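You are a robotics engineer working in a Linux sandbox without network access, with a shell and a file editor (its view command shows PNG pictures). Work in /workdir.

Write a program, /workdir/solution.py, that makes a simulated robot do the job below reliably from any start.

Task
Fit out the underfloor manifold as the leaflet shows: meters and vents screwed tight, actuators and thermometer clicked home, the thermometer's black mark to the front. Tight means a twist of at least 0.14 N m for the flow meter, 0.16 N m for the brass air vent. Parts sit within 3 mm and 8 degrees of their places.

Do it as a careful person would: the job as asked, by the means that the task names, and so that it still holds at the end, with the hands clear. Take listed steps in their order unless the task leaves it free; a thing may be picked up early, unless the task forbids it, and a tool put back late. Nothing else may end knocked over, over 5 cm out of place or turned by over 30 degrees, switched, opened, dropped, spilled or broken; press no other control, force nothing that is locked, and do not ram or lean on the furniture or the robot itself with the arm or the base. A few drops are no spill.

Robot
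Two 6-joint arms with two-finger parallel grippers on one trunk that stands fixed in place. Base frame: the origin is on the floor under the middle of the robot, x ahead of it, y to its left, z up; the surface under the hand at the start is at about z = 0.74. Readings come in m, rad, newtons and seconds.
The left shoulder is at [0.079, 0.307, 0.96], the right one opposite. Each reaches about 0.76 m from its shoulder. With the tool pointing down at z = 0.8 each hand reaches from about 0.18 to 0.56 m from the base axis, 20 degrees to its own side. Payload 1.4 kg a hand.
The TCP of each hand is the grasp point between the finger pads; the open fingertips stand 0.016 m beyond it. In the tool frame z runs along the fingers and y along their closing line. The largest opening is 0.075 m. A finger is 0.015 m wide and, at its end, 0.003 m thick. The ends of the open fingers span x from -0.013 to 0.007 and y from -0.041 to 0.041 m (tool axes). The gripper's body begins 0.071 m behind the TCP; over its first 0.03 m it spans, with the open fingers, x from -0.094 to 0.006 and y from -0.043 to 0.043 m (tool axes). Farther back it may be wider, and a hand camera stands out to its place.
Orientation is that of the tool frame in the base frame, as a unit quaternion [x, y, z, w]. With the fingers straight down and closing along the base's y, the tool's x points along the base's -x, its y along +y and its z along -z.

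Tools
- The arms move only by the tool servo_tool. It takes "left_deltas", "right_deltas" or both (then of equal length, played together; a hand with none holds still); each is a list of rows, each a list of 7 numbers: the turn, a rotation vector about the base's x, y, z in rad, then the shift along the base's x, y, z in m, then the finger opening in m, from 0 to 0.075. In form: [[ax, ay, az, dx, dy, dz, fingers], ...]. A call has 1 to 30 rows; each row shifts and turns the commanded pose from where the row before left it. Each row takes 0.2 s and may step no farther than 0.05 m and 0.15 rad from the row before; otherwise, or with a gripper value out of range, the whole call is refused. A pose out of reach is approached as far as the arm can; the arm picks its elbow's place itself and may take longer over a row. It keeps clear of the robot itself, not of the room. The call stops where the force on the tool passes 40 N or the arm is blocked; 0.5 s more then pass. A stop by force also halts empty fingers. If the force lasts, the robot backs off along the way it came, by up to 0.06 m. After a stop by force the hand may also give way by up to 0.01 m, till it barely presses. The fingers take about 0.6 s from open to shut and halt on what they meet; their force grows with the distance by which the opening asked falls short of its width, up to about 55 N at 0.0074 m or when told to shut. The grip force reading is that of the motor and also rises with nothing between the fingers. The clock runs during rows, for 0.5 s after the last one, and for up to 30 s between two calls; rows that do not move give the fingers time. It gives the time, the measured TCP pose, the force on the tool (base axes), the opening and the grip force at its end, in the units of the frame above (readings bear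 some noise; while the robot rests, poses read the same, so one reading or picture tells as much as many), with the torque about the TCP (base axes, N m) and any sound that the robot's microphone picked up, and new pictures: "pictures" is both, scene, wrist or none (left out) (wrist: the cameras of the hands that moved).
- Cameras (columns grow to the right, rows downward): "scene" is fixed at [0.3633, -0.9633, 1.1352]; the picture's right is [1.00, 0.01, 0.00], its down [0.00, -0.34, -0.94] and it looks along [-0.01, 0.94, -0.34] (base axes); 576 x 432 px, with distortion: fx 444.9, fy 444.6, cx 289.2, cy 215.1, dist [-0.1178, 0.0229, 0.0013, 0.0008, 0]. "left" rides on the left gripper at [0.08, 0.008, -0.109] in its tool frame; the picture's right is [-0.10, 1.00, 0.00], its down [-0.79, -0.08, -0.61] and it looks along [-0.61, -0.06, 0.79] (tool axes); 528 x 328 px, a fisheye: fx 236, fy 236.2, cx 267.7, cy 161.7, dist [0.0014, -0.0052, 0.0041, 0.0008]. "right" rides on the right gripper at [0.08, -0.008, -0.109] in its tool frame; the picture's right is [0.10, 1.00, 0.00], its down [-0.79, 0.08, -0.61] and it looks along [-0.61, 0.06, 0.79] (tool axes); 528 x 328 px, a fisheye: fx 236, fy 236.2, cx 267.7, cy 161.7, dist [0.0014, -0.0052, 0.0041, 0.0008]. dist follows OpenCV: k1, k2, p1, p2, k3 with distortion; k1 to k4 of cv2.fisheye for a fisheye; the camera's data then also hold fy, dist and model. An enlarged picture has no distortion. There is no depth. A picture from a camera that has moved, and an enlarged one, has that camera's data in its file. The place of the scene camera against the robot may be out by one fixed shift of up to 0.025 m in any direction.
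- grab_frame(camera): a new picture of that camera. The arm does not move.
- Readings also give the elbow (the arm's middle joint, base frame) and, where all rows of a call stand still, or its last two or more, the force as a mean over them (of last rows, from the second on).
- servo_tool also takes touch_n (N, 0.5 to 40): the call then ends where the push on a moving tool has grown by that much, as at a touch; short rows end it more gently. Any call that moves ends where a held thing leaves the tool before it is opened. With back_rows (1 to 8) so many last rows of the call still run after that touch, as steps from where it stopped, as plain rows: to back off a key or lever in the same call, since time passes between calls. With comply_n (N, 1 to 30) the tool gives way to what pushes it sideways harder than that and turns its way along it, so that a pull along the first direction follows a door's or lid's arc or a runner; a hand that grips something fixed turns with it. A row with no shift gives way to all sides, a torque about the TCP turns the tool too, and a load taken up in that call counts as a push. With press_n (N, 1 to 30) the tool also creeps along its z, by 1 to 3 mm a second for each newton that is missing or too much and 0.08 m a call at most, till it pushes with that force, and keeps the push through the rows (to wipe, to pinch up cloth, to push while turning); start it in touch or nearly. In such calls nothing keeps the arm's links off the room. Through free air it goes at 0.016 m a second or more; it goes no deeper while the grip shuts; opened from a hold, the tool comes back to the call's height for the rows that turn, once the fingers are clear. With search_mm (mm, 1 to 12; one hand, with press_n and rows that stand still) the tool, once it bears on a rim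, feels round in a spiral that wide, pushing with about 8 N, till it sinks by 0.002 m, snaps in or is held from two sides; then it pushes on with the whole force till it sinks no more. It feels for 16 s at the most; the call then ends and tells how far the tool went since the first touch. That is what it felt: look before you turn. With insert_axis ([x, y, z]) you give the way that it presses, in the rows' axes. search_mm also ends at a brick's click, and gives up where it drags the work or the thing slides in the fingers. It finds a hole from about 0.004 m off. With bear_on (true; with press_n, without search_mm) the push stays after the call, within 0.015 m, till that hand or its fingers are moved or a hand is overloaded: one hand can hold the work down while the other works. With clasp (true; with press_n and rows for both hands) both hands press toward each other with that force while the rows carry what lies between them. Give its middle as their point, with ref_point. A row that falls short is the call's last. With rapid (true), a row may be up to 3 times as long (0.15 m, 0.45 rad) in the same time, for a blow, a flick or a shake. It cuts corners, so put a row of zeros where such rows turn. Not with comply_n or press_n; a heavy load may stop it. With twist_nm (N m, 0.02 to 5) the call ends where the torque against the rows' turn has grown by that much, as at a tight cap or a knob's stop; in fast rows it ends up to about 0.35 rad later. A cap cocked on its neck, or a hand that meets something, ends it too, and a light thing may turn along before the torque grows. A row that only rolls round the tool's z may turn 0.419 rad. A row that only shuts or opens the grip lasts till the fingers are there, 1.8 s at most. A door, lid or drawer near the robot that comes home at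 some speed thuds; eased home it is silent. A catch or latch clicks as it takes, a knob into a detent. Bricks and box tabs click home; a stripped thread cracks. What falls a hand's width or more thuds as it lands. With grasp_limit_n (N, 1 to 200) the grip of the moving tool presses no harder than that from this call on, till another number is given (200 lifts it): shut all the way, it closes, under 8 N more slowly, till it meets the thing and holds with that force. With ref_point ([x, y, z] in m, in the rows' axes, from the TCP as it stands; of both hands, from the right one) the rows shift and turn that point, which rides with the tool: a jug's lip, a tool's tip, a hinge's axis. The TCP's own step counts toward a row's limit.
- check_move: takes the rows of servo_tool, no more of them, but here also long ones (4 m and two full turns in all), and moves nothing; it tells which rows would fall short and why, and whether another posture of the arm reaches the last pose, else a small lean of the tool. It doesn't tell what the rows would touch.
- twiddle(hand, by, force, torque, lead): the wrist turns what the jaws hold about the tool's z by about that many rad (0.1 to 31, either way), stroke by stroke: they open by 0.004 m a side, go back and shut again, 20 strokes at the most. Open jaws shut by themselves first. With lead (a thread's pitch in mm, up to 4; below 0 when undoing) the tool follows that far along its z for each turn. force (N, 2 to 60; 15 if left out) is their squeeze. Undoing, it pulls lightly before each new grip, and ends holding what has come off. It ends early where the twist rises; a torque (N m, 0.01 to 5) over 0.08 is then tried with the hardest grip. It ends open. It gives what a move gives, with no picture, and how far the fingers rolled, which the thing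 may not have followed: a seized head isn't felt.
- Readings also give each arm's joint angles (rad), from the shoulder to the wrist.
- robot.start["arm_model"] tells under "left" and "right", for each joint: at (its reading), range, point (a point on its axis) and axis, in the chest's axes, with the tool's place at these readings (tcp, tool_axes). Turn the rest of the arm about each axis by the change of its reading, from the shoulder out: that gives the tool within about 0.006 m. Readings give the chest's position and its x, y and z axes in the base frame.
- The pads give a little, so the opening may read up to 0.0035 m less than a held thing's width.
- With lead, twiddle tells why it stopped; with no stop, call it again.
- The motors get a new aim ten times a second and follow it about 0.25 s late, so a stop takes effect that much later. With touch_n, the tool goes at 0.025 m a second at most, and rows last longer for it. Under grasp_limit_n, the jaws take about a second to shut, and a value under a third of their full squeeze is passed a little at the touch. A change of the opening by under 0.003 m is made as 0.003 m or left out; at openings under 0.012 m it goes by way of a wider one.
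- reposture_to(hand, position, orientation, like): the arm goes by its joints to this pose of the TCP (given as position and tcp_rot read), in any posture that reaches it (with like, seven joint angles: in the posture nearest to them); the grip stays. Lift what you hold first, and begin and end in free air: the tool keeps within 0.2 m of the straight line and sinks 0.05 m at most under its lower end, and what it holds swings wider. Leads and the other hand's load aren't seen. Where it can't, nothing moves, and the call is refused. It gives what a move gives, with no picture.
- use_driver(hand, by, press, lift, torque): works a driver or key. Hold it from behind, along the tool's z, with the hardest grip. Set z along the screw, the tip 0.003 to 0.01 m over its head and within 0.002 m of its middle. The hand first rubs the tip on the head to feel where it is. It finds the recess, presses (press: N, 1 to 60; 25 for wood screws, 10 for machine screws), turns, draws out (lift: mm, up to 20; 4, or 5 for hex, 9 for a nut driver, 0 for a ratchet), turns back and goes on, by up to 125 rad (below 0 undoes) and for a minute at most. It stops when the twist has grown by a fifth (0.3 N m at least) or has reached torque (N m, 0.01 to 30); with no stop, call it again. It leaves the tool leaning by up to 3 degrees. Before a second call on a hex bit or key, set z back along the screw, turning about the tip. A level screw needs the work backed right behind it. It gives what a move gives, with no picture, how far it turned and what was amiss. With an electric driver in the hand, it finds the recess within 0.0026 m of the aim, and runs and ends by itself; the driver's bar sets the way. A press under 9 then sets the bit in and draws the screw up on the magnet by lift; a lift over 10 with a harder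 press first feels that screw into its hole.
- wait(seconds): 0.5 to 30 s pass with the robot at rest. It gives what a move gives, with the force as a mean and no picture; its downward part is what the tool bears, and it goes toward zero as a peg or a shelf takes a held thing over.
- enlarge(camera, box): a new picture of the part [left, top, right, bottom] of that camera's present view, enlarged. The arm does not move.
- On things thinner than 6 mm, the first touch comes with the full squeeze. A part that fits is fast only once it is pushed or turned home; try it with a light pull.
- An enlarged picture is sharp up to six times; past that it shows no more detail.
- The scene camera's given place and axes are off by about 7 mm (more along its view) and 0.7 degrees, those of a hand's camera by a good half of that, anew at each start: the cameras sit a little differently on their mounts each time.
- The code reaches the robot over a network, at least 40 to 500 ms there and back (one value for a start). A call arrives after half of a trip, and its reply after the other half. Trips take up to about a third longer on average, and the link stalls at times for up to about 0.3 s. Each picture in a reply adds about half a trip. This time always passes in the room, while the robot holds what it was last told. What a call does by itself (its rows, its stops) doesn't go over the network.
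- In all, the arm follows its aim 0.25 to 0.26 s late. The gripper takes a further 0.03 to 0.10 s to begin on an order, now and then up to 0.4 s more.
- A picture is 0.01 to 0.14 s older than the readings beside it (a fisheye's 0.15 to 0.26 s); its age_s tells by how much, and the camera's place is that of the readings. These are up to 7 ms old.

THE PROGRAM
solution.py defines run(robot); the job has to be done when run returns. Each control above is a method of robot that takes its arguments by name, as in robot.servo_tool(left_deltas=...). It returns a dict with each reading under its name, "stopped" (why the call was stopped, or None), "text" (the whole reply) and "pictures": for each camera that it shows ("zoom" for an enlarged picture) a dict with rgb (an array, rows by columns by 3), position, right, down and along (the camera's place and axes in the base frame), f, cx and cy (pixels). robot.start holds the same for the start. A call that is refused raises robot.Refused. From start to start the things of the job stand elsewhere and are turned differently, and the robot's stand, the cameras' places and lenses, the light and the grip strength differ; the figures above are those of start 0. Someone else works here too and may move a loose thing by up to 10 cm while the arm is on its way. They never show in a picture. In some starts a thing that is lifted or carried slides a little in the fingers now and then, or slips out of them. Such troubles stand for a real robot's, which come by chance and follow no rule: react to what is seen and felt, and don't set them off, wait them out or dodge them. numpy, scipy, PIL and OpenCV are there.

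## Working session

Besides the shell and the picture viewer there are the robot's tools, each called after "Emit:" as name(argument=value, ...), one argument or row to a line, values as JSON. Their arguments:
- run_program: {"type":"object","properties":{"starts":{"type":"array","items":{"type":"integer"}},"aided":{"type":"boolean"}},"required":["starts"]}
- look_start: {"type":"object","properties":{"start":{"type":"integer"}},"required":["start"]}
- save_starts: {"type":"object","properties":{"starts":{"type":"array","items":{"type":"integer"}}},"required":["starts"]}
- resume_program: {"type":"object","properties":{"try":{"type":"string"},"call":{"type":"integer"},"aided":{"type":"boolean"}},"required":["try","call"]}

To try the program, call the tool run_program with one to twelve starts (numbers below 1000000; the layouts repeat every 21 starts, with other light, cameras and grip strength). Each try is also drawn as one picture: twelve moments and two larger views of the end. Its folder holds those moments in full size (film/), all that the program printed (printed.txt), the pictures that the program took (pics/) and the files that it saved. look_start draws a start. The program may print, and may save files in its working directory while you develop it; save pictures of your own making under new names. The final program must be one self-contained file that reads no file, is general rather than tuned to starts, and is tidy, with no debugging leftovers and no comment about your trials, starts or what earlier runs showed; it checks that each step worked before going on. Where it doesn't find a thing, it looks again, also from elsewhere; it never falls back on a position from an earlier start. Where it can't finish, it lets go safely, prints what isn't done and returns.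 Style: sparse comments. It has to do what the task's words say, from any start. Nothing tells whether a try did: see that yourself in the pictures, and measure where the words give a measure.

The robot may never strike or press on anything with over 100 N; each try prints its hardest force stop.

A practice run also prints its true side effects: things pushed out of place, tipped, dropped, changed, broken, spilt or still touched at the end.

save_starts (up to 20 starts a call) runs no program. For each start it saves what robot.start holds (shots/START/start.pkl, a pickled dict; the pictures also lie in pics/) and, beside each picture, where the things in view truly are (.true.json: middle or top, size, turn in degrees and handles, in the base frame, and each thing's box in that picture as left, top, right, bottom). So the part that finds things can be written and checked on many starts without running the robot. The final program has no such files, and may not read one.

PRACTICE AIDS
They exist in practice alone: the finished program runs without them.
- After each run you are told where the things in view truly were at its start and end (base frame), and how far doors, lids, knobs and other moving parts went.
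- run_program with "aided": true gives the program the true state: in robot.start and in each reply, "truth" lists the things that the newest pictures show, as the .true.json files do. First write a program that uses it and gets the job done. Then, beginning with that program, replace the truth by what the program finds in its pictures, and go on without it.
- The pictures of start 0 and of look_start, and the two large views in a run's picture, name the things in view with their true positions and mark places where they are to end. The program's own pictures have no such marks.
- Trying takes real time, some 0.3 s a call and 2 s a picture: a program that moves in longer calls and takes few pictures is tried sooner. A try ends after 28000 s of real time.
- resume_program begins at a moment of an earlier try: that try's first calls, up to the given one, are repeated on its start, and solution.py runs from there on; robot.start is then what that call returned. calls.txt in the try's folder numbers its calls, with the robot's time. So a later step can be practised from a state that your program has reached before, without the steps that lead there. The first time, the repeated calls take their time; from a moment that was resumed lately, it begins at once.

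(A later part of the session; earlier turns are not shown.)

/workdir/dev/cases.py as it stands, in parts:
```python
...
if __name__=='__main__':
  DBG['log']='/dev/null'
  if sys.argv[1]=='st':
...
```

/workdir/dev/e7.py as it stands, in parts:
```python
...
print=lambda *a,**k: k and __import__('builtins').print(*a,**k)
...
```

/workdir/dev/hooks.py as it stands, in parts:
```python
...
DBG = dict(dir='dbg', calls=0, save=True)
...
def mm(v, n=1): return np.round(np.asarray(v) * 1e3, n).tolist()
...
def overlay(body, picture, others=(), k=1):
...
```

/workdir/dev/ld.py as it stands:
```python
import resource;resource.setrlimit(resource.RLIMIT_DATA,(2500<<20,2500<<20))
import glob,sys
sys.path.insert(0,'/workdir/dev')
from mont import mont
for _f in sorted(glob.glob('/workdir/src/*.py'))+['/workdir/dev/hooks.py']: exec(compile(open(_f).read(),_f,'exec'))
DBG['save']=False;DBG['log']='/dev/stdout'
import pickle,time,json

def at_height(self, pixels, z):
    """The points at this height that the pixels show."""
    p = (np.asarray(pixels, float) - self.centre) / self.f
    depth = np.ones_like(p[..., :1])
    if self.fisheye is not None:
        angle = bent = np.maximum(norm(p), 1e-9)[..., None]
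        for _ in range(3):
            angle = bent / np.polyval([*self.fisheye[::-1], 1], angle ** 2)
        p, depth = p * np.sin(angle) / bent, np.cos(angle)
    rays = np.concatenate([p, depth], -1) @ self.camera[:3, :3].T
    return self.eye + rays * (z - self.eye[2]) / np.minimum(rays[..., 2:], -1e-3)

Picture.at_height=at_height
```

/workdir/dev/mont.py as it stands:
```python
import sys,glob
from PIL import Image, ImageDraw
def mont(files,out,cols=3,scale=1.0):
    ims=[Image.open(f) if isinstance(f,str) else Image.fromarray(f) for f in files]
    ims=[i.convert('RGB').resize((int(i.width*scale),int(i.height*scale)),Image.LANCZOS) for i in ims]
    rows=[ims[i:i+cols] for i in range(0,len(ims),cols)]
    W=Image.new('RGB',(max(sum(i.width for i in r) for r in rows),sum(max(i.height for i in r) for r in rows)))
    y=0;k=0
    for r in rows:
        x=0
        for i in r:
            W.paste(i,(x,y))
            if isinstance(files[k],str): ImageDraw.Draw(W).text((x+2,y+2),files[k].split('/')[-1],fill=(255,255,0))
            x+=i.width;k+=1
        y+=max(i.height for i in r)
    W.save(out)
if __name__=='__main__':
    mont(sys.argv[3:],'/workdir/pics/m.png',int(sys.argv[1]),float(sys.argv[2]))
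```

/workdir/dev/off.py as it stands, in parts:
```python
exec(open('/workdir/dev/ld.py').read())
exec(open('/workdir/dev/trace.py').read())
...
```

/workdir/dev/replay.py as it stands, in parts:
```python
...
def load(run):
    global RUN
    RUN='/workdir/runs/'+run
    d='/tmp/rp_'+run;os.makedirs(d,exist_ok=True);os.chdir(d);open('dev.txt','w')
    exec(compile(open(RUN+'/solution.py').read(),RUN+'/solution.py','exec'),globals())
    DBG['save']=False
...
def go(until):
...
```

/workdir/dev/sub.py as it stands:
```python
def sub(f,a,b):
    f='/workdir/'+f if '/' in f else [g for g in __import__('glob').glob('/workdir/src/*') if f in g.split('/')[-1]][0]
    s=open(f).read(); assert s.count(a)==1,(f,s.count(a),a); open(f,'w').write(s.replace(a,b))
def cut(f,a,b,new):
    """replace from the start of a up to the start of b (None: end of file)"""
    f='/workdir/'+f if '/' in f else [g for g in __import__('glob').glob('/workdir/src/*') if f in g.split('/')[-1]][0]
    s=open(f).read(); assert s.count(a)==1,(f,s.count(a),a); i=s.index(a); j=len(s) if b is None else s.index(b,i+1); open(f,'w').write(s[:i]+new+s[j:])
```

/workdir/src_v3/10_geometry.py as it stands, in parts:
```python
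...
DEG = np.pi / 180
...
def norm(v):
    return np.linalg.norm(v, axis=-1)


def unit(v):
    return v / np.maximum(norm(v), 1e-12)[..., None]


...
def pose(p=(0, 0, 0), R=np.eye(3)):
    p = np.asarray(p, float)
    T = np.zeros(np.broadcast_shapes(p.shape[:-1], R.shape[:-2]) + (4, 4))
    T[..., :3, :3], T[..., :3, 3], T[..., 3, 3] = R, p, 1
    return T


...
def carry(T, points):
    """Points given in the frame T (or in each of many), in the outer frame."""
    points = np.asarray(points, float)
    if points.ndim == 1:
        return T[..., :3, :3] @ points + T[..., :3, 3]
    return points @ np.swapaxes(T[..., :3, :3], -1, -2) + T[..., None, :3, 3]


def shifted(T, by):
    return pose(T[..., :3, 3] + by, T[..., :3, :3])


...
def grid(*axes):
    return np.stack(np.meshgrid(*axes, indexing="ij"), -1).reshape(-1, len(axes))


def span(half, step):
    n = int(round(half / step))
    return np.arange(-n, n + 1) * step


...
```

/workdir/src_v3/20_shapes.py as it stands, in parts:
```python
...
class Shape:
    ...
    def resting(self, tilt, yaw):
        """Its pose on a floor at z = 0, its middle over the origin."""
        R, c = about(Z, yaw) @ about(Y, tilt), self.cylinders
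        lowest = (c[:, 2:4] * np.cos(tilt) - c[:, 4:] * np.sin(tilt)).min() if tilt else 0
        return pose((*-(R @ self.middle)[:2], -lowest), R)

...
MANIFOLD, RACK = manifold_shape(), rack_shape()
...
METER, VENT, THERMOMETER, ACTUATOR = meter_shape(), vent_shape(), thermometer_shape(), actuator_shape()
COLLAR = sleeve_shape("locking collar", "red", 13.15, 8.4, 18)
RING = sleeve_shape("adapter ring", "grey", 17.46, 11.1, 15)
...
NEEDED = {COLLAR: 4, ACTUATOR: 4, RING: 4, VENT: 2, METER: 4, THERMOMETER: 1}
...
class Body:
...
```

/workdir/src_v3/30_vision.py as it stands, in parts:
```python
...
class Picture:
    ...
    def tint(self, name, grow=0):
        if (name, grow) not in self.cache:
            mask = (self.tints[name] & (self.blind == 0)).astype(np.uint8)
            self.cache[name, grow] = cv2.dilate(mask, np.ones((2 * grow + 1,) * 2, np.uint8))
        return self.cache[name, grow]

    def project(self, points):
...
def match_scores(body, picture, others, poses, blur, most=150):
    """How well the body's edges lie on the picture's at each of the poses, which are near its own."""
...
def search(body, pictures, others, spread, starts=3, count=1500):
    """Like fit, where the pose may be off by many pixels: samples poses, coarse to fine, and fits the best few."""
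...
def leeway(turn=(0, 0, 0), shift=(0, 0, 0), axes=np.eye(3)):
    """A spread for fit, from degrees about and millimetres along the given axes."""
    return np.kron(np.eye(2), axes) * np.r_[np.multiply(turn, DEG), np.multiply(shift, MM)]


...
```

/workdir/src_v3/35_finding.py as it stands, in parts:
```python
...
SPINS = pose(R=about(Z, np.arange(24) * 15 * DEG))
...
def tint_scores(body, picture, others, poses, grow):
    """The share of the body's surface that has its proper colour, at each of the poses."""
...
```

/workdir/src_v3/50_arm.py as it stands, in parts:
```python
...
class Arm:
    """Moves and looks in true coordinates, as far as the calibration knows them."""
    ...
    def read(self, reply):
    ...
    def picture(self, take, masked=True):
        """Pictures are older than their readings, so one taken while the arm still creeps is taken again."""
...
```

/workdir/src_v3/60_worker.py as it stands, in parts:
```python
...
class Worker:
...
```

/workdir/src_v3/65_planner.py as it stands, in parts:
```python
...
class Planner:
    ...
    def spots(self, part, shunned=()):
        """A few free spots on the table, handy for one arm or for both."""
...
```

View /workdir/pics/m.png

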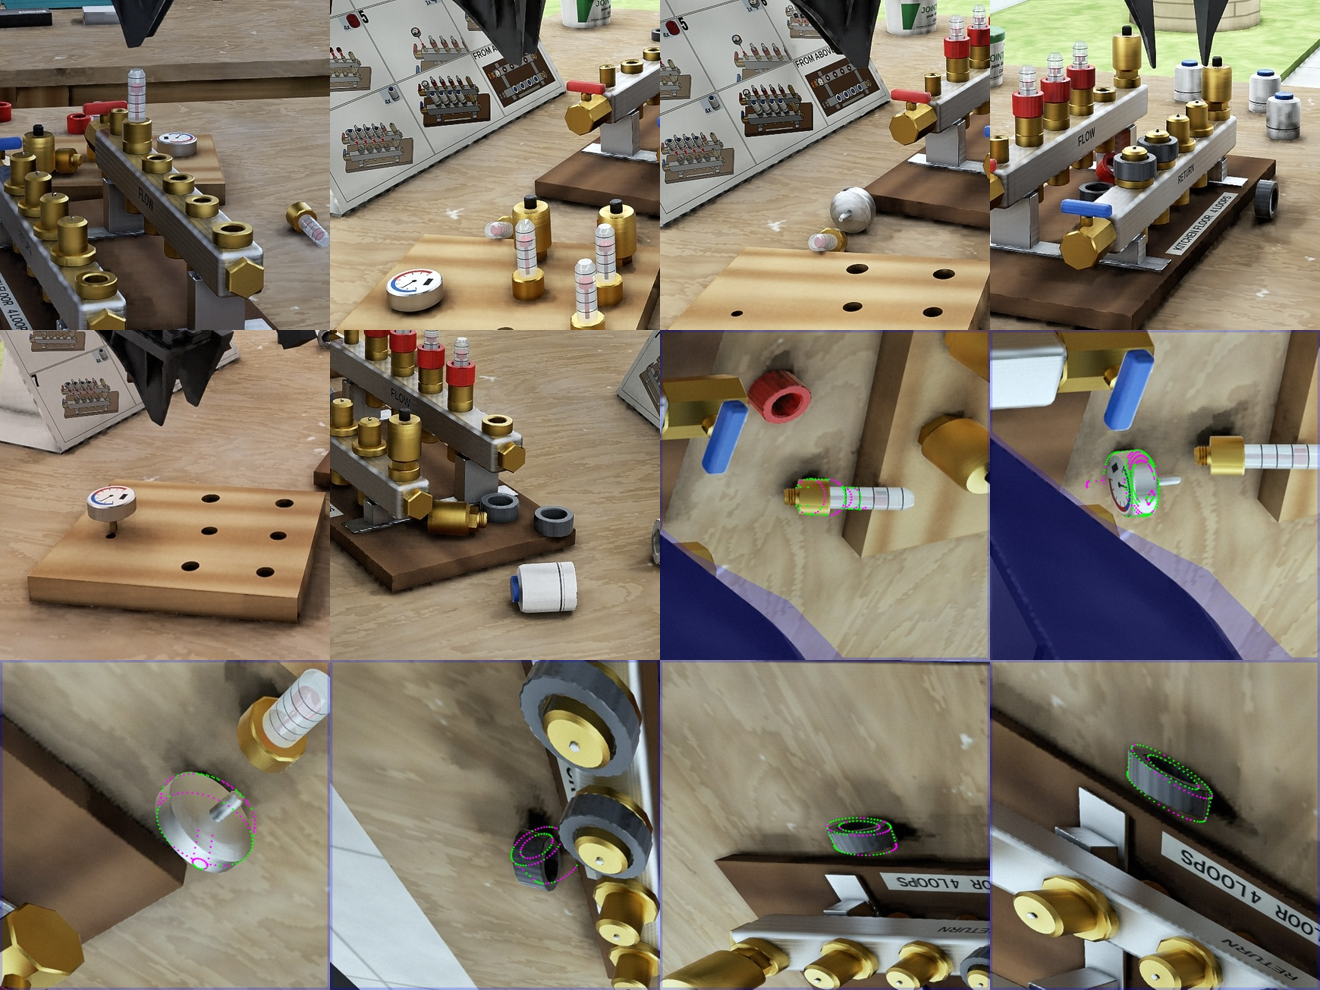

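```bash
cd /workdir && cat dev/replay.py; sed -n 1,24p src/30_vision.py; sed -n 60,230p src/30_vision.py; ls -la runs/023_*/log.pkl; free -m
```

```text
"""replay(run) -> namespace of that run's solution, and a function go(until) that replays its log."""
import resource;resource.setrlimit(resource.RLIMIT_DATA,(2500<<20,2500<<20))
import os,sys,pickle,time
sys.path.insert(0,'/workdir/dev')
from mont import mont
class Halt(BaseException): pass
def load(run):
    global RUN
    RUN='/workdir/runs/'+run
    d='/tmp/rp_'+run;os.makedirs(d,exist_ok=True);os.chdir(d);open('dev.txt','w')
    exec(compile(open(RUN+'/solution.py').read(),RUN+'/solution.py','exec'),globals())
    DBG['save']=False
class Rep:
    class Refused(Exception): pass
    def __init__(s,until):
        s.log=readlog(RUN+'/log.pkl');s.start=next(s.log)[2];s.until=until
    def __getattr__(s,name):
        def call(**k):
            if DBG['calls']>=s.until: raise Halt
            n,kk,r=next(s.log);DBG['calls']+=1
            assert n==name,(DBG['calls'],n,name)
            return r
        return call
def go(until):
    global F,R,FRAMES
    R=Rep(until);F=Fitter(R)
    try: F.work()
    except Halt as h:
        FRAMES={};tb=h.__traceback__
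        while tb: FRAMES[tb.tb_frame.f_code.co_name]=tb.tb_frame.f_locals;tb=tb.tb_next
    return F


# ---------------------------------------------------------------- pictures and model fitting

def camera_pose(data):
    return pose(data["position"], rot(unrot(np.array([data[k] for k in ("right", "down", "along")]).T)))


class Picture:
    def __init__(self, data, camera, cast=(1, 1, 1)):
        self.rgb, self.camera, self.cast = data["rgb"], camera, np.array(cast)
        self.f = np.array([data["f"], data.get("fy", data["f"])])
        self.fisheye = np.array(data["dist"]) if data.get("model") == "fisheye" else None
        self.centre = np.array([data["cx"], data["cy"]]) - 0.5 * (self.fisheye is not None)
        self.size = np.array(self.rgb.shape[1::-1])
        self.soft = 1.0 if self.fisheye is not None else 1.6
        self.border = np.ones(self.rgb.shape[:2], np.uint8)
        self.border[4:-4, 4:-4] = 0
        if self.fisheye is not None:
            rows, columns = np.indices(self.border.shape)
            self.border[np.hypot(columns - self.centre[0], rows - self.centre[1]) > 1.08 * self.f[0]] = 1
        self.blind, self.jaws, self.cache = self.border.copy(), None, {}

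    @property
    def at(self, image, pixels):
        p = np.clip(np.rint(pixels), 0, self.size - 1).astype(int)
        return image[p[..., 1], p[..., 0]]

    def mask_hand(self, tool, gap, margin):
        self.jaws = inv(tool), gap / 2 + MM
        finger = np.vstack([*FINGER_OUTLINE, (-70, 3, -36), (-100, 3, -44), (-60, 30, -62), (4, 28, -58), (4, 26, -46)])
        finger = finger * MM + (0, gap / 2, 0)
        palm = np.array([(-100, 60, 10), (-100, -60, 10), (0, -70, -72), (20, -60, -125), (20, 60, -125), (0, 70, -72)]) * MM
        for corners in (finger, finger * (1, -1, 1), palm):
            rim = np.vstack([np.linspace(a, b, 6) for a, b in zip(corners, np.roll(corners, -1, 0))])
            pixels = np.clip(self.project(carry(tool, rim)), -9999, 9999).astype(np.int32)
            cv2.fillPoly(self.blind, [pixels], 1)
            cv2.polylines(self.blind, [pixels], True, 1, int(2 * margin * self.f[0] / 0.14) + 2)

    def sees(self, points, others=(), body=None):
        pixels = self.project(points)
        seen = self.at(self.blind, pixels) == 0
        if self.jaws:
            between = (np.abs(carry(self.jaws[0], points)) < (0.04, self.jaws[1], 0.045)).all(-1)
            seen |= between & (self.at(self.border, pixels) == 0)
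        for other in ([body] if body else []) + [o for o in others if o is not body]:
            seen[seen] = ~other.hides(points[seen], self.eye, -0.4 * MM if other is body else 0.8 * MM)
        return seen

    def edge_distances(self):
        """Distance to the nearest edge in eighths of a pixel, for each of eight edge directions."""
        if "edges" not in self.cache:
            gx, gy = (cv2.Sobel(self.channels, cv2.CV_32F, i, 1 - i) for i in (1, 0))
            angle = np.arctan2(2 * (gx * gy).sum(2), (gx * gx - gy * gy).sum(2)) / 2
            size = np.sqrt((gx * gx + gy * gy).sum(2)) * self.soft
            edges = cv2.Canny((size * np.cos(angle)).astype(np.int16), (size * np.sin(angle)).astype(np.int16),
                              35, 70, L2gradient=True) > 0
            self.cache["edges"] = []
            for k in range(8):
                free = np.ones(edges.shape, np.uint8)
                free[edges] = np.cos(2 * angle[edges] - k * np.pi / 4) < 0.68
                self.cache["edges"].append(cv2.convertScaleAbs(cv2.distanceTransform(free, cv2.DIST_L2, 3).clip(0, 99), alpha=8))
        return self.cache["edges"]

    def closeness(self, blur):
        if blur not in self.cache:
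            bell = (120 * np.exp(-0.5 * (np.arange(256) / 8 / blur) ** 2)).astype(np.uint8)
            maps, width = [cv2.LUT(d, bell) for d in self.edge_distances()], int(10 * blur) | 1
            maps = [cv2.addWeighted(m, 1, cv2.blur(m, (width, width)), -0.6, 0, dtype=cv2.CV_8S) for m in maps]
            self.cache[blur] = np.array(maps) * (self.blind == 0)
        return self.cache[blur]

    def edge_offsets(self, pixels, normals, stripes, reach):
        """Places and weights of the strongest edges (or dark stripes) along each normal."""
        steps = span(reach + 1, 0.5)
        along = normals[:, ::-1] * (1, -1)
        profile = 0
        for k in (-1, 0, 1):
            p = ((pixels + k * along)[:, None] + steps[:, None] * normals[:, None]).astype(np.float32)
            profile = profile + cv2.remap(self.channels, p[..., 0], p[..., 1], cv2.INTER_CUBIC,
                                          borderMode=cv2.BORDER_REPLICATE) / 3
        strength = norm(np.gradient(profile, 0.5, axis=1))
        grey = np.pad(profile[stripes, :, 0], ((0, 0), (5, 5)), "edge")
        strength[stripes] = (grey[:, :-10] + grey[:, 10:]) / 2 - grey[:, 5:-5]
        a, b, c = strength[:, :-2], strength[:, 1:-1], strength[:, 2:]
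        peaks = np.where((b > a) & (b >= c) & (b > 2.5), b, 0)
        places = steps[1:-1] + np.clip(0.25 * (a - c) / np.minimum(a - 2 * b + c, -1e-6), -1, 1)
        best = np.argsort(-peaks, 1)[:, :4]
        peaks = np.take_along_axis(peaks, best, 1)
        return np.take_along_axis(places, best, 1), peaks / (peaks + 8 / self.soft)


def seen_edges(body, picture, others):
    """Points, tangent steps and stripe flags of the body's edges that the picture should show."""
    rows = body.shape.edges_from(carry(inv(body.pose), picture.eye))
    points = carry(body.pose, rows[:, :3])
    seen = picture.sees(points, others, body)
    return points[seen], rows[seen, 3:6] @ body.pose[:3, :3].T, rows[seen, 6] > 0


def match_scores(body, picture, others, poses, blur, most=150):
    """How well the body's edges lie on the picture's at each of the poses, which are near its own."""
    points, steps, _ = seen_edges(body, picture, others)
    if len(points) < 10:
        return np.zeros(len(poses))
    lengths = np.cumsum(np.minimum(norm(picture.project(points + steps) - picture.project(points)), 3 * blur))
    chosen = np.unique(np.searchsorted(lengths, np.linspace(0, lengths[-1], most, endpoint=False)))
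    points, steps = points[chosen], steps[chosen]
    way = np.rint(heading(picture.project(points + 0.1 * steps) - picture.project(points)) / (np.pi / 8) + 4).astype(int) % 8
    p = np.clip(np.rint(picture.project(carry(poses @ inv(body.pose), points))), 0, picture.size - 1).astype(int)
    return picture.closeness(blur)[way, p[..., 1], p[..., 0]].mean(1) / 120


TRUST = 0.15  # the errors of neighbouring edge points are far from independent


@dataclass
class Fit:
    pose: np.ndarray
    score: float = 0.0
    count: int = 0
    information: np.ndarray = None
    pull: np.ndarray = None
    surprise: float = 0.0
    colour: float = 0.0


def edge_terms(body, picture, others, width):
    points, steps, stripes = seen_edges(body, picture, others)
    if len(points) < 3:
        return None
    pixels = picture.project(points)
    slopes = np.stack([picture.project(points + 1e-5 * axis) - pixels for axis in (X, Y, Z)], 2) / 1e-5
    along = (slopes @ steps[..., None])[..., 0]
    normals = unit(along)[:, ::-1] * (1, -1)
    gradient = (normals[:, None] @ slopes)[:, 0]
    places, weights = picture.edge_offsets(pixels, normals, stripes, 2.5 * width)
    jacobian = np.c_[np.cross(points - body.pose[:3, 3], gradient), gradient]
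    return jacobian / width, places / width, weights, np.minimum(1, norm(along) / 3)


def fit(body, pictures, others, spread, start=None, widths=(2.5, 1.6, 1.1, 0.8)):
    """Pulls the body's edges onto the pictures'. The columns of spread are the twists by which its pose may be off."""
    trial = Body(body.shape, body.pose if start is None else start)
    others = [o for o in others if o is not body]
    prior = np.linalg.inv(spread @ spread.T + 1e-10 * np.eye(6))
    for width in widths:
        terms = [t for t in (edge_terms(trial, p, others, width * p.soft) for p in pictures) if t]
        if not terms:
            return Fit(trial.pose)
        J, places, strengths, shares = (np.concatenate(t) for t in zip(*terms))
        off, step, each = twist_between(body.pose, trial.pose), np.zeros(6), np.arange(len(J))
        for _ in range(8):
            misses = places - (J @ step)[:, None]
            weights = strengths * np.exp(-0.5 * misses ** 2)
            best = weights.argmax(1)
            weights = weights[each, best] * shares
            information, pull = (J.T * weights) @ J, (J.T * weights) @ misses[each, best]
            change = np.linalg.solve(TRUST * information + prior, TRUST * pull - prior @ (off + step))
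            step += change
        trial.pose = nudged(trial.pose, step)
    return Fit(trial.pose, weights.sum() / shares.sum(), int(shares.sum()), TRUST * information,
               TRUST * (pull - information @ change), (off + step) @ prior @ (off + step))


def search(body, pictures, others, spread, starts=3, count=1500):
    """Like fit, where the pose may be off by many pixels: samples poses, coarse to fine, and fits the best few."""
    picture, random = pictures[0], np.random.default_rng(0)
    points = seen_edges(body, picture, others)[0]
    if len(points) < 10:
        return Fit(body.pose)
    moves = (picture.project(carry(nudged(body.pose, 0.01 * spread.T), points)) - picture.project(points)) / 0.01
    ways, sizes, _ = np.linalg.svd(moves.reshape(len(moves), -1) / np.sqrt(len(points)), full_matrices=False)
    ways, sizes = ways.T @ spread.T, sizes + 1e-6
    samples = random.normal(0, 1.3, (2 * count, len(sizes)))
    blurs = [b for b in (9, 6, 4, 2.5) if np.prod(np.maximum(1, 3.5 * sizes / b)) > count / 4]
    for blur in blurs + [2.5, 1.5]:
        scores = match_scores(body, picture, others, nudged(body.pose, samples @ ways), blur)
        order, best = np.argsort(0.002 * norm(samples) ** 2 - scores)[:400], []
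        while len(order) and len(best) < 20:
            best.append(samples[order[0]])
            order = order[norm((samples[order] - best[-1]) * sizes) > 1.5 * blur]
        samples = np.repeat(best, count // len(best), 0)
        samples = np.r_[best, samples + random.normal(0, np.minimum(0.6, 0.6 * blur / sizes), samples.shape)]
    trials = [fit(body, pictures, others, spread, nudged(body.pose, z @ ways)) for z in [0 * sizes] + best[:starts]]
    return max(trials, key=lambda trial: trial.score - 0.002 * trial.surprise)


def leeway(turn=(0, 0, 0), shift=(0, 0, 0), axes=np.eye(3)):
    """A spread for fit, from degrees about and millimetres along the given axes."""
    return np.kron(np.eye(2), axes) * np.r_[np.multiply(turn, DEG), np.multiply(shift, MM)]


RIGID = leeway()
-rw-r--r-- 1 agent agent  676418780 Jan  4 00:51 runs/023_start10/log.pkl
-rw-r--r-- 1 agent agent  661831899 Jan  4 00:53 runs/023_start2/log.pkl
-rw-r--r-- 1 agent agent 1243710126 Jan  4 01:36 runs/023_start6/log.pkl
-rw-r--r-- 1 agent agent  279994502 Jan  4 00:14 runs/023_start8/log.pkl
               total        used        free      shared  buff/cache   available
Mem:            3984         386        3289          13         604        3598
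Swap:              0           0           0
```

```bash
cd /workdir && mkdir -p ds && cat > dev/ds.py <<'E'
exec(open('/workdir/dev/replay.py').read())
run_=sys.argv[1];load(run_);_id=Worker.identify;_z=Arm.zoom;_c=Arm.call;LAST={};out=open('/workdir/ds/%s.pkl'%run_,'wb')
def call(a,name,**k):
    r=_c(a,name,**k)
    if name=='enlarge': LAST['r']=r
    return r
def zoom(a,*x,**k): LAST['p']=_z(a,*x,**k);return LAST['p']
def ident(s,arm,shape,spot,present):
    b=s.bench;bodies=[(p.shape.name,p.pose) for p in b.bodies if p is not b.stand and not(p in b.loose and p.shape is shape and p not in present)];n=len(present)
    _id(s,arm,shape,spot,present);p=LAST['p']
    pickle.dump(dict(call=DBG['calls'],shape=shape.name,spot=spot,bodies=bodies,ok=len(present)>n,jpg=cv2.imencode('.jpg',p.rgb,[1,93])[1],f=p.f,c=p.centre,cam=p.camera,cast=p.cast,jaws=p.jaws,
        blind=cv2.imencode('.png',p.blind)[1],truth=[(t['name'],t['centre'],t.get('tilt')) for t in LAST['r'].get('truth',[])]),out);out.flush()
Arm.call=call;Arm.zoom=zoom;Worker.identify=ident
try: go(10**6)
except StopIteration: pass
E
export OMP_NUM_THREADS=1 OPENBLAS_NUM_THREADS=1
(nohup python dev/ds.py 023_start6 >/tmp/ds6.log 2>&1 &) ; (nohup sh -c 'for s in 10 2 8; do python dev/ds.py 023_start$s; done' >/tmp/ds10.log 2>&1 &); sleep 560; tail -qn1 /tmp/rp_023_*/dev.txt | cut -c1-80; ls -la ds; tail -n3 /tmp/ds*.log
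```

```text
[1972] * blocker thermometer(L90 az-42)@[322.0, -25.0, 778.0] None
[2493]       send 10 lag [-2.6, -1.1, 0.8] [-0.0, 0.2, -1.1] F [-2.64, -0.71, -0
total 46000
drwxr-xr-x  2 agent agent     4096 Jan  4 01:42 .
drwxr-xr-x 14 agent agent     4096 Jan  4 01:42 ..
-rw-r--r--  1 agent agent 13655202 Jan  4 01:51 023_start10.pkl
-rw-r--r--  1 agent agent 33436889 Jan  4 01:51 023_start6.pkl
==> /tmp/ds10.log <==

==> /tmp/ds6.log <==
```

```bash
sleep 575; tail -qn1 /tmp/rp_023_*/dev.txt | cut -c1-60
```

```text
[3561] * DONE actuator [28.0, -48.0] t=5113 cpu=910
[1014]       send 8 lag [-3.8, -1.1, 2.0] [0.5, 0.6, -0.0] F
[3828]       send 12 lag [0.9, 1.5, -2.6] [0.1, 0.0, 0.3] F 
```

```bash
sleep 575; tail -qn1 /tmp/rp_023_*/dev.txt | cut -c1-60
```

```text
[3561] * DONE actuator [28.0, -48.0] t=5113 cpu=910
[3016]       send 8 lag [-3.5, 0.6, -2.5] [0.1, 0.6, 0.3] F 
[4831]       send 8 lag [4.0, -0.7, 0.2] [-0.3, -0.7, -1.1] 
```

```bash
sleep 575; tail -qn1 /tmp/rp_023_*/dev.txt | cut -c1-60; pgrep -f ds.py; tail -qn2 /tmp/ds*.log
```

```text
[3561] * DONE actuator [28.0, -48.0] t=5113 cpu=910
[3469] * DONE actuator [-28.0, -48.0] t=5273 cpu=925
[5215] * DONE actuator [-28.0, -48.0] t=7413 cpu=1827
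[2345] * DONE actuator [82.0, -48.0] t=3043 cpu=319
failed [2, 3, 8, 9, 13, 14, 17, 18]
failed [10]
failed [3, 9, 10, 13, 14, 17, 18]
```

```bash
cd /workdir && cat > dev/dsl.py <<'E'
exec(open('/workdir/dev/ld.py').read())
SH={s.name:s for s in [*NEEDED,MANIFOLD,RACK]};DBG['log']='/dev/null'
def records():
    for f in sorted(glob.glob('/workdir/ds/0*.pkl')):
        h=open(f,'rb')
        while 1:
            try: o=pickle.load(h)
            except EOFError: break
            o['key']=f.split('start')[1][:-4]+':%d'%o['call'];o['T']=[(np.array(c),t) for n,c,t in o['truth'] if o['shape'].split()[-1] in n and c[2]<.82 and norm((np.array(c)-o['spot'])[:2])<.06];yield o
def unpack(o):
    p=Picture(dict(rgb=cv2.imdecode(o['jpg'],1),f=o['f'][0],fy=o['f'][1],cx=o['c'][0],cy=o['c'][1]),o['cam'],o['cast']);p.blind=cv2.imdecode(o['blind'],0);p.jaws=o['jaws']
    return SH[o['shape']],p,[Body(SH[n],T) for n,T in o['bodies']],o['spot']+grid(span(.03,.003),span(.03,.003),[0])
E
cat > dev/ds2.py <<'E'
exec(open('/workdir/dev/dsl.py').read())
def bands(body,picture):
    hull=cv2.convexHull(picture.project(carry(body.pose,body.shape.edges[:,:3])).astype(np.int32));band=np.zeros_like(picture.blind);w=int(.012*picture.f[0]/norm(body.middle-picture.eye))
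    cv2.polylines(band,[hull],True,1,w);cv2.polylines(band,[hull],True,0,w//3);cv2.fillPoly(band,[hull],0);m=(band>0)&(picture.blind==0)
    inner=np.zeros_like(band);cv2.fillPoly(inner,[hull],1);bg=picture.tint('wood')|picture.tint('brown')
    return picture.tint(body.shape.tint)[m].sum()/(m.sum()+1),bg[m].sum()/(m.sum()+1),picture.tint('wood')[inner>0].sum()/(inner.sum()+1)
def hunt2(shape,picture,others,spots,tilts):
    trials,sight=[],unit(spots.mean(0)-picture.eye);plain=2/3 if shape is THERMOMETER else 1
    for tilt in tilts:
        turns=18 if 0<tilt<np.pi else 1
        for yaw in np.arange(turns)*2*np.pi/turns:
            poses=shifted(shape.resting(tilt,yaw),spots);colour=tint_scores(Body(shape,poses.mean(0)),picture,(),poses,2);best=np.argsort(-colour)[:60]
            scores=.6*colour[best].clip(0,plain)+match_scores(Body(shape,poses[best[0]]),picture,others,poses[best],6)
            trials.append((scores.max()+.1*(turns==1),poses[best[scores.argmax()]]))
    out=[]
    for _,where in sorted(trials,key=lambda t:-t[0])[:6]:
        body=Body(shape,where)
        if shape is THERMOMETER: body.pose=where@SPINS[np.argmax(tint_scores(body,picture,others,where@SPINS,5))]
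        spread=np.c_[leeway((7,7,7),[3+25*shape.size]*3),np.r_[0,0,0,.03*(body.middle-picture.eye)]]
        r=search(body,[picture],others,spread,starts=1,count=600);b=Body(shape,r.pose)
        out.append((r.score,float(tint_scores(b,picture,others,r.pose,1)),r.count,*bands(b,picture),np.degrees(np.arccos(r.pose[2,2])),abs(r.pose[:3,2]@sight),r.pose))
    return out
k=int(sys.argv[1]);f=open('/workdir/ds/r%d.out'%k,'wb');R=list(records());rng=np.random.default_rng(0);R=[R[i] for i in rng.permutation(len(R))];R.sort(key=lambda o:not(o['T'] or o['ok']))
for o in R[k::2]:
    sh,p,ot,sp=unpack(o);tilts=np.r_[sh.tilts,np.array({THERMOMETER:(130,0)}.get(sh,(35,65) if sh in(RING,COLLAR) else (70,115)))*DEG]
    pickle.dump((o['key'],o['shape'],o['ok'],o['T'],hunt2(sh,p,ot,sp,tilts)),f);f.flush()
E
export OMP_NUM_THREADS=1 OPENBLAS_NUM_THREADS=1; for k in 0 1; do (nohup python dev/ds2.py $k >/tmp/ds2_$k.log 2>&1 &); done
python - <<'E'
exec(open('/workdir/dev/dsl.py').read())
import collections
print(sorted(collections.Counter((o['shape'],bool(o['T']),o['ok']) for o in records()).items()))
E
sleep 500; ls -la ds/*.out; cat /tmp/ds2_*.log
```

```text
[(('actuator', False, False), 182), (('actuator', False, True), 86), (('actuator', True, False), 1), (('actuator', True, True), 13), (('adapter ring', False, False), 1948), (('adapter ring', False, True), 14), (('adapter ring', True, False), 251), (('adapter ring', True, True), 221), (('air vent', False, False), 170), (('air vent', True, False), 3), (('air vent', True, True), 11), (('flow meter', False, False), 154), (('flow meter', True, False), 211), (('flow meter', True, True), 27), (('locking collar', True, False), 18), (('locking collar', True, True), 119), (('thermometer', False, False), 606), (('thermometer', False, True),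 3), (('thermometer', True, False), 25), (('thermometer', True, True), 8)]
-rw-r--r-- 1 agent agent 1620776 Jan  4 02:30 ds/r0.out
-rw-r--r-- 1 agent agent 1623180 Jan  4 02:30 ds/r1.out
```

```bash
cd /workdir && sleep 420; pgrep -f ds2.py; cat > dev/ds3.py <<'E'
exec(open('/workdir/dev/dsl.py').read())
import collections
R=[]
for f in glob.glob('/workdir/ds/r*.out'):
    h=open(f,'rb')
    while 1:
        try: R.append(pickle.load(h))
        except Exception: break
def merit(c): return c[0]+.25*min(c[1],.8)-.5*c[3]-1*(c[2]<60)
G=collections.defaultdict(list)
for key,sh,ok,T,C in R:
    if sh=='actuator': continue
    c=max(C,key=merit);m=Body(SH[sh],c[-1]).middle;T=sorted(T,key=lambda t:norm(t[0]-m))
    G[sh,(key.split(':')[0],*np.round(T[0][0]*100).astype(int).tolist()) if T else ()].append((merit(c),key,ok,c,norm((T[0][0]-m)[:2]) if T else 0,m))
if __name__=='__main__':
  for k,v in sorted(G.items()):
    v.sort(key=lambda x:-x[0])
    if k[1] and np.mean([x[2] for x in v])>.5: continue
    print(k[0][-6:],k[1],len(v),'ok',sum(x[2] for x in v),' | '.join('%.2f %s s%.2f c%.2f sp%.2f bg%.2f in%.2f t%.0f %s'%(x[0],x[1],*x[3][:2],*x[3][3:7],'e%.0f'%(x[4]*1000) if k[1] else np.round(x[5][:2]*100).astype(int)) for x in v[:1 if k[1] else 9]))
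E
python dev/ds3.py
```

```text
4339
4341
r ring () 1340 ok 14 1.06 2:2867 s0.91 c0.80 sp0.10 bg0.49 in0.03 t41 [38 -8] | 1.01 8:1658 s0.83 c0.82 sp0.05 bg0.79 in0.08 t43 [29 15] | 1.01 2:2293 s0.89 c0.60 sp0.07 bg0.56 in0.01 t43 [35 15] | 1.01 10:2596 s0.86 c0.69 sp0.06 bg0.74 in0.00 t39 [37  4] | 1.00 2:1960 s0.83 c0.78 sp0.03 bg0.67 in0.01 t72 [36 -5] | 0.99 10:2746 s0.84 c0.65 sp0.03 bg0.71 in0.00 t39 [37  4] | 0.99 2:3208 s0.83 c0.70 sp0.03 bg0.71 in0.00 t39 [42 14] | 0.99 2:2746 s0.83 c0.68 sp0.03 bg0.69 in0.00 t39 [42 14] | 0.98 10:2629 s0.87 c0.86 sp0.18 bg0.58 in0.04 t41 [38  2]
r ring ('10', 48, -43, 75) 7 ok 3 0.83 10:48 s0.64 c0.95 sp0.03 bg0.89 in0.01 t0 e7
r ring ('10', 48, -21, 76) 33 ok 0 0.89 10:3095 s0.73 c0.71 sp0.03 bg0.79 in0.01 t48 e49
r ring ('2', 37, -31, 75) 8 ok 3 0.93 2:1047 s0.73 c0.89 sp0.00 bg0.67 in0.01 t1 e3
r ring ('2', 51, -11, 78) 32 ok 3 0.84 2:2818 s0.71 c1.00 sp0.15 bg0.63 in0.06 t88 e5
r ring ('2', 52, -12, 78) 1 ok 0 0.65 2:3411 s0.58 c1.00 sp0.25 bg0.65 in0.11 t95 e3
r ring ('6', 31, -1, 76) 101 ok 0 0.80 6:3710 s0.66 c0.67 sp0.04 bg0.74 in0.03 t67 e45
r vent () 111 ok 0 0.55 10:1403 s0.45 c0.47 sp0.02 bg0.73 in0.29 t59 [61 69] | 0.54 10:1495 s0.45 c0.91 sp0.22 bg0.73 in0.00 t90 [63 64] | 0.51 10:1498 s0.48 c0.69 sp0.28 bg0.59 in0.00 t90 [63 65] | 0.51 10:2732 s0.42 c0.89 sp0.21 bg0.75 in0.00 t90 [62 64] | 0.51 10:3185 s0.41 c0.89 sp0.21 bg0.74 in0.00 t90 [62 64] | 0.50 10:1312 s0.44 c0.29 sp0.05 bg0.72 in0.32 t58 [60 69] | 0.49 10:2883 s0.40 c0.89 sp0.22 bg0.74 in0.01 t90 [63 64] | 0.49 10:3034 s0.43 c0.88 sp0.28 bg0.63 in0.00 t90 [63 65] | 0.48 10:1315 s0.42 c1.00 sp0.27 bg0.69 in0.00 t90 [63 64]
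r vent ('10', 50, -11, 79) 2 ok 1 0.88 10:1121 s0.68 c0.91 sp0.00 bg0.89 in0.17 t0 e2
r vent ('6', 36, 61, 76) 2 ok 1 0.74 6:1638 s0.56 c0.71 sp0.00 bg0.98 in0.26 t90 e4
r vent ('6', 51, 32, 76) 2 ok 1 0.80 6:1510 s0.62 c0.71 sp0.00 bg0.85 in0.18 t90 e1
 meter () 106 ok 0 0.36 2:997 s0.37 c0.56 sp0.30 bg0.58 in0.31 t97 [59 65] | 0.36 2:2870 s0.37 c0.56 sp0.30 bg0.57 in0.29 t96 [59 65] | 0.36 2:1315 s0.28 c0.32 sp0.01 bg0.99 in0.09 t90 [60 65] | 0.36 2:782 s0.36 c0.56 sp0.28 bg0.59 in0.34 t97 [59 65] | 0.35 2:2220 s0.36 c0.53 sp0.30 bg0.58 in0.29 t97 [59 65] | 0.34 2:2399 s0.35 c0.53 sp0.29 bg0.59 in0.32 t97 [59 65] | 0.31 2:2287 s0.27 c0.77 sp0.31 bg0.40 in0.14 t124 [59 73] | 0.31 2:2623 s0.25 c0.70 sp0.24 bg0.47 in0.13 t124 [59 72] | 0.30 2:2130 s0.26 c0.70 sp0.27 bg0.45 in0.14 t123 [59 72]
 meter ('10', 69, 5, 75) 2 ok 1 0.84 10:172 s0.65 c0.93 sp0.02 bg0.81 in0.19 t97 e4
 meter ('6', 49, 39, 76) 206 ok 0 0.89 6:2627 s0.69 c0.80 sp0.00 bg0.87 in0.25 t65 e2
 meter ('6', 60, 44, 75) 4 ok 2 0.82 6:694 s0.64 c0.73 sp0.00 bg1.00 in0.33 t97 e3
 meter ('6', 70, 47, 75) 3 ok 1 0.83 6:622 s0.64 c0.77 sp0.00 bg1.00 in0.28 t97 e4
collar ('6', 46, 0, 77) 12 ok 1 0.81 6:1962 s0.61 c1.00 sp0.00 bg0.77 in0.03 t46 e1
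collar ('6', 53, -16, 75) 5 ok 1 0.85 6:2041 s0.65 c0.91 sp0.00 bg0.73 in0.01 t90 e6
ometer () 420 ok 3 0.90 6:2679 s0.76 c0.78 sp0.10 bg0.79 in0.31 t144 [43 17] | 0.90 6:3327 s0.75 c0.79 sp0.10 bg0.80 in0.34 t145 [44 17] | 0.86 6:2476 s0.75 c0.63 sp0.09 bg0.76 in0.44 t129 [47 -6] | 0.83 6:2662 s0.74 c0.55 sp0.08 bg0.86 in0.46 t129 [47 -6] | 0.82 10:2016 s0.65 c0.76 sp0.03 bg0.68 in0.23 t136 [38  2] | 0.82 10:2055 s0.65 c0.74 sp0.03 bg0.63 in0.06 t46 [38  2] | 0.78 6:2469 s0.64 c0.79 sp0.11 bg0.60 in0.08 t83 [36  9] | 0.78 6:2835 s0.65 c0.79 sp0.13 bg0.58 in0.09 t83 [35  0] | 0.78 6:2404 s0.63 c0.72 sp0.06 bg0.60 in0.05 t140 [35 20]
ometer ('10', 56, 30, 78) 6 ok 1 0.83 10:2068 s0.63 c0.94 sp0.00 bg1.00 in0.17 t94 e2
ometer ('2', 36, 55, 75) 2 ok 1 0.90 2:1626 s0.70 c1.00 sp0.00 bg0.85 in0.18 t48 e1
ometer ('2', 54, 29, 78) 2 ok 1 0.94 2:1466 s0.74 c1.00 sp0.00 bg1.00 in0.12 t48 e2
ometer ('6', 41, 36, 76) 6 ok 1 0.84 6:3495 s0.64 c0.83 sp0.00 bg1.00 in0.41 t94 e3
ometer ('6', 50, 33, 76) 14 ok 1 0.85 6:2776 s0.66 c0.78 sp0.00 bg0.98 in0.45 t94 e2
```

```bash
cd /workdir && cat > dev/ds4.py <<'E'
__name__='x';exec(open('/workdir/dev/ds3.py').read())
keys=sys.argv[1:];D={r[0]:r for r in R};ims={}
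for o in records():
    if o['key'] in keys:
        sh,p,ot,sp=unpack(o);c=max(D[o['key']][4],key=merit);i=overlay(Body(sh,c[-1]),p);ims[o['key']]=cv2.resize(i,(300,300));print(o['key'],c[2],mm(Body(sh,c[-1]).middle,0))
mont([ims[k] for k in keys],'/workdir/pics/m.png',4)
E
python dev/ds4.py 2:2867 8:1658 10:2596 10:3095 6:3710 6:2679 6:2476 10:2016
```

```text
10:2016 184 [379.0, 20.0, 789.0]
10:2596 114 [366.0, 44.0, 766.0]
10:3095 111 [433.0, -206.0, 787.0]
2:2867 71 [384.0, -82.0, 773.0]
6:2476 100 [472.0, -56.0, 783.0]
6:2679 213 [435.0, 169.0, 783.0]
6:3710 115 [328.0, 28.0, 788.0]
8:1658 74 [291.0, 146.0, 774.0]
```

View /workdir/pics/m.png

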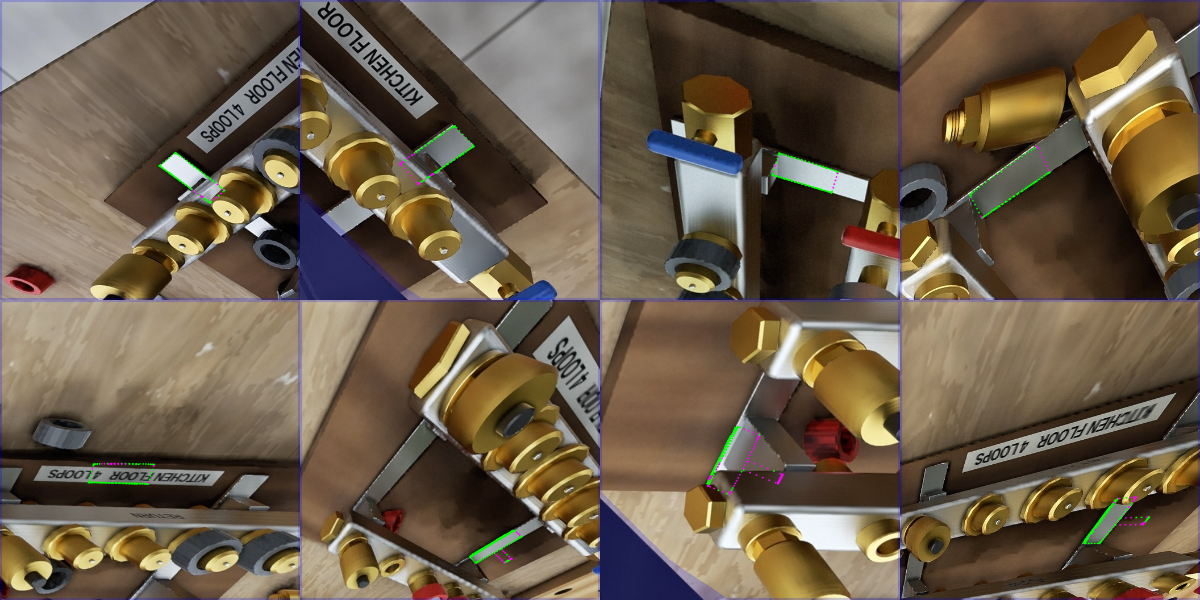

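```bash
cd /workdir && sleep 200; pgrep -f ds2.py; python - <<'E'
exec(open('dev/sub.py').read())
sub('dev/ds3.py','''def merit(c): return c[0]+.25*min(c[1],.8)-.5*c[3]-1*(c[2]<60)''','''EYE={o['key']:o['cam'][:3,3] for o in records()}
R=[(k,s,ok,T,[(*c[:7],abs(c[-1][:3,2]@unit(Body(SH[s],c[-1]).middle-EYE[k])) if SH[s] in(RING,THERMOMETER) else 1,c[-1]) for c in C]) for k,s,ok,T,C in R]
def merit(c): return c[0]+.25*min(c[1],.8)-.5*c[3]-1*(c[2]<60)-1*(c[7]<.22)''')
sub('dev/ds3.py',"bg%.2f in%.2f t%.0f %s'%(x[0],x[1],*x[3][:2],*x[3][3:7],","t%.0f eo%.2f n%d %s'%(x[0],x[1],*x[3][:2],x[3][3],*x[3][6:8],x[3][2],")
sub('dev/ds3.py',"'ok',sum(x[2] for x in v),","'ok',sum(x[2] for x in v),'new',sum(x[0]>.68 for x in v),")
sub('dev/ds3.py',"else 9]","else 5]")
E
python dev/ds3.py
```

```text
4339
4341
r ring () 1813 ok 14 new 7 0.79 10:435 s0.65 c0.72 sp0.10 t89 eo0.74 n62 [ 36 -30] | 0.75 8:1797 s0.55 c1.00 sp0.00 t1 eo0.86 n125 [ 51 -15] | 0.75 8:1731 s0.55 c1.00 sp0.00 t1 eo0.79 n125 [48 -7] | 0.70 6:3891 s0.50 c0.82 sp0.01 t35 eo0.96 n62 [ 50 -42] | 0.69 10:3086 s0.63 c0.92 sp0.27 t37 eo1.00 n60 [ 39 -61]
r ring ('10', 48, -43, 75) 7 ok 3 new 3 0.83 10:48 s0.64 c0.95 sp0.03 t0 eo0.48 n114 e7
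r ring ('10', 48, -21, 76) 33 ok 0 new 10 0.83 10:2940 s0.71 c0.50 sp0.01 t2 eo0.76 n63 e3
r ring ('2', 37, -31, 75) 8 ok 3 new 7 0.93 2:1047 s0.73 c0.89 sp0.00 t1 eo0.52 n96 e3
r ring ('2', 51, -11, 78) 33 ok 3 new 8 0.73 2:2836 s0.64 c1.00 sp0.23 t90 eo0.41 n87 e3
r ring ('2', 52, -12, 78) 1 ok 0 new 0 0.65 2:3411 s0.58 c1.00 sp0.25 t95 eo0.78 n74 e3
r ring ('6', 31, -1, 76) 101 ok 0 new 7 0.73 6:4195 s0.59 c0.72 sp0.08 t90 eo0.22 n112 e2
r vent () 162 ok 0 new 0 0.55 10:1403 s0.45 c0.47 sp0.02 t59 eo1.00 n68 [61 69] | 0.54 10:1495 s0.45 c0.91 sp0.22 t90 eo1.00 n89 [63 64] | 0.53 10:2580 s0.45 c0.94 sp0.22 t90 eo1.00 n86 [63 64] | 0.52 10:1496 s0.47 c0.29 sp0.04 t59 eo1.00 n69 [60 70] | 0.51 10:1498 s0.48 c0.69 sp0.28 t90 eo1.00 n69 [63 65]
r vent ('10', 50, -11, 79) 2 ok 1 new 1 0.88 10:1121 s0.68 c0.91 sp0.00 t0 eo1.00 n156 e2
r vent ('6', 36, 61, 76) 2 ok 1 new 2 0.74 6:1638 s0.56 c0.71 sp0.00 t90 eo1.00 n132 e4
r vent ('6', 51, 32, 76) 2 ok 1 new 2 0.80 6:1510 s0.62 c0.71 sp0.00 t90 eo1.00 n127 e1
 meter () 139 ok 0 new 0 0.36 2:997 s0.37 c0.56 sp0.30 t97 eo1.00 n144 [59 65] | 0.36 2:2870 s0.37 c0.56 sp0.30 t96 eo1.00 n144 [59 65] | 0.36 2:1315 s0.28 c0.32 sp0.01 t90 eo1.00 n89 [60 65] | 0.36 2:782 s0.36 c0.56 sp0.28 t97 eo1.00 n140 [59 65] | 0.35 2:2719 s0.38 c0.68 sp0.40 t119 eo1.00 n136 [59 65]
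 meter ('10', 69, 5, 75) 2 ok 1 new 1 0.84 10:172 s0.65 c0.93 sp0.02 t97 eo1.00 n225 e4
 meter ('6', 49, 39, 76) 206 ok 0 new 206 0.89 6:2627 s0.69 c0.80 sp0.00 t65 eo1.00 n224 e2
 meter ('6', 60, 44, 75) 4 ok 2 new 4 0.82 6:694 s0.64 c0.73 sp0.00 t97 eo1.00 n226 e3
 meter ('6', 70, 47, 75) 3 ok 1 new 3 0.83 6:622 s0.64 c0.77 sp0.00 t97 eo1.00 n222 e4
collar ('6', 46, 0, 77) 12 ok 1 new 8 0.81 6:1962 s0.61 c1.00 sp0.00 t46 eo1.00 n67 e1
collar ('6', 53, -16, 75) 5 ok 1 new 2 0.85 6:2041 s0.65 c0.91 sp0.00 t90 eo1.00 n84 e6
ometer () 553 ok 3 new 1 0.76 6:2314 s0.62 c0.89 sp0.12 t95 eo0.89 n191 [50 31] | 0.67 6:2767 s0.64 c1.00 sp0.35 t174 eo0.45 n82 [ 40 -40] | 0.65 6:2664 s0.53 c0.67 sp0.08 t7 eo0.46 n126 [34 14] | 0.63 6:2844 s0.52 c0.61 sp0.09 t5 eo0.50 n111 [34 14] | 0.63 6:2479 s0.51 c0.67 sp0.08 t6 eo0.47 n128 [34 13]
ometer ('10', 56, 30, 78) 6 ok 1 new 1 0.83 10:2068 s0.63 c0.94 sp0.00 t94 eo0.62 n279 e2
ometer ('2', 36, 55, 75) 2 ok 1 new 1 0.90 2:1626 s0.70 c1.00 sp0.00 t48 eo0.35 n281 e1
ometer ('2', 54, 29, 78) 2 ok 1 new 2 0.94 2:1466 s0.74 c1.00 sp0.00 t48 eo0.77 n277 e2
ometer ('6', 41, 36, 76) 6 ok 1 new 1 0.84 6:3495 s0.64 c0.83 sp0.00 t94 eo0.34 n257 e3
ometer ('6', 50, 33, 76) 14 ok 1 new 7 0.85 6:2776 s0.66 c0.78 sp0.00 t94 eo0.23 n256 e2
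```

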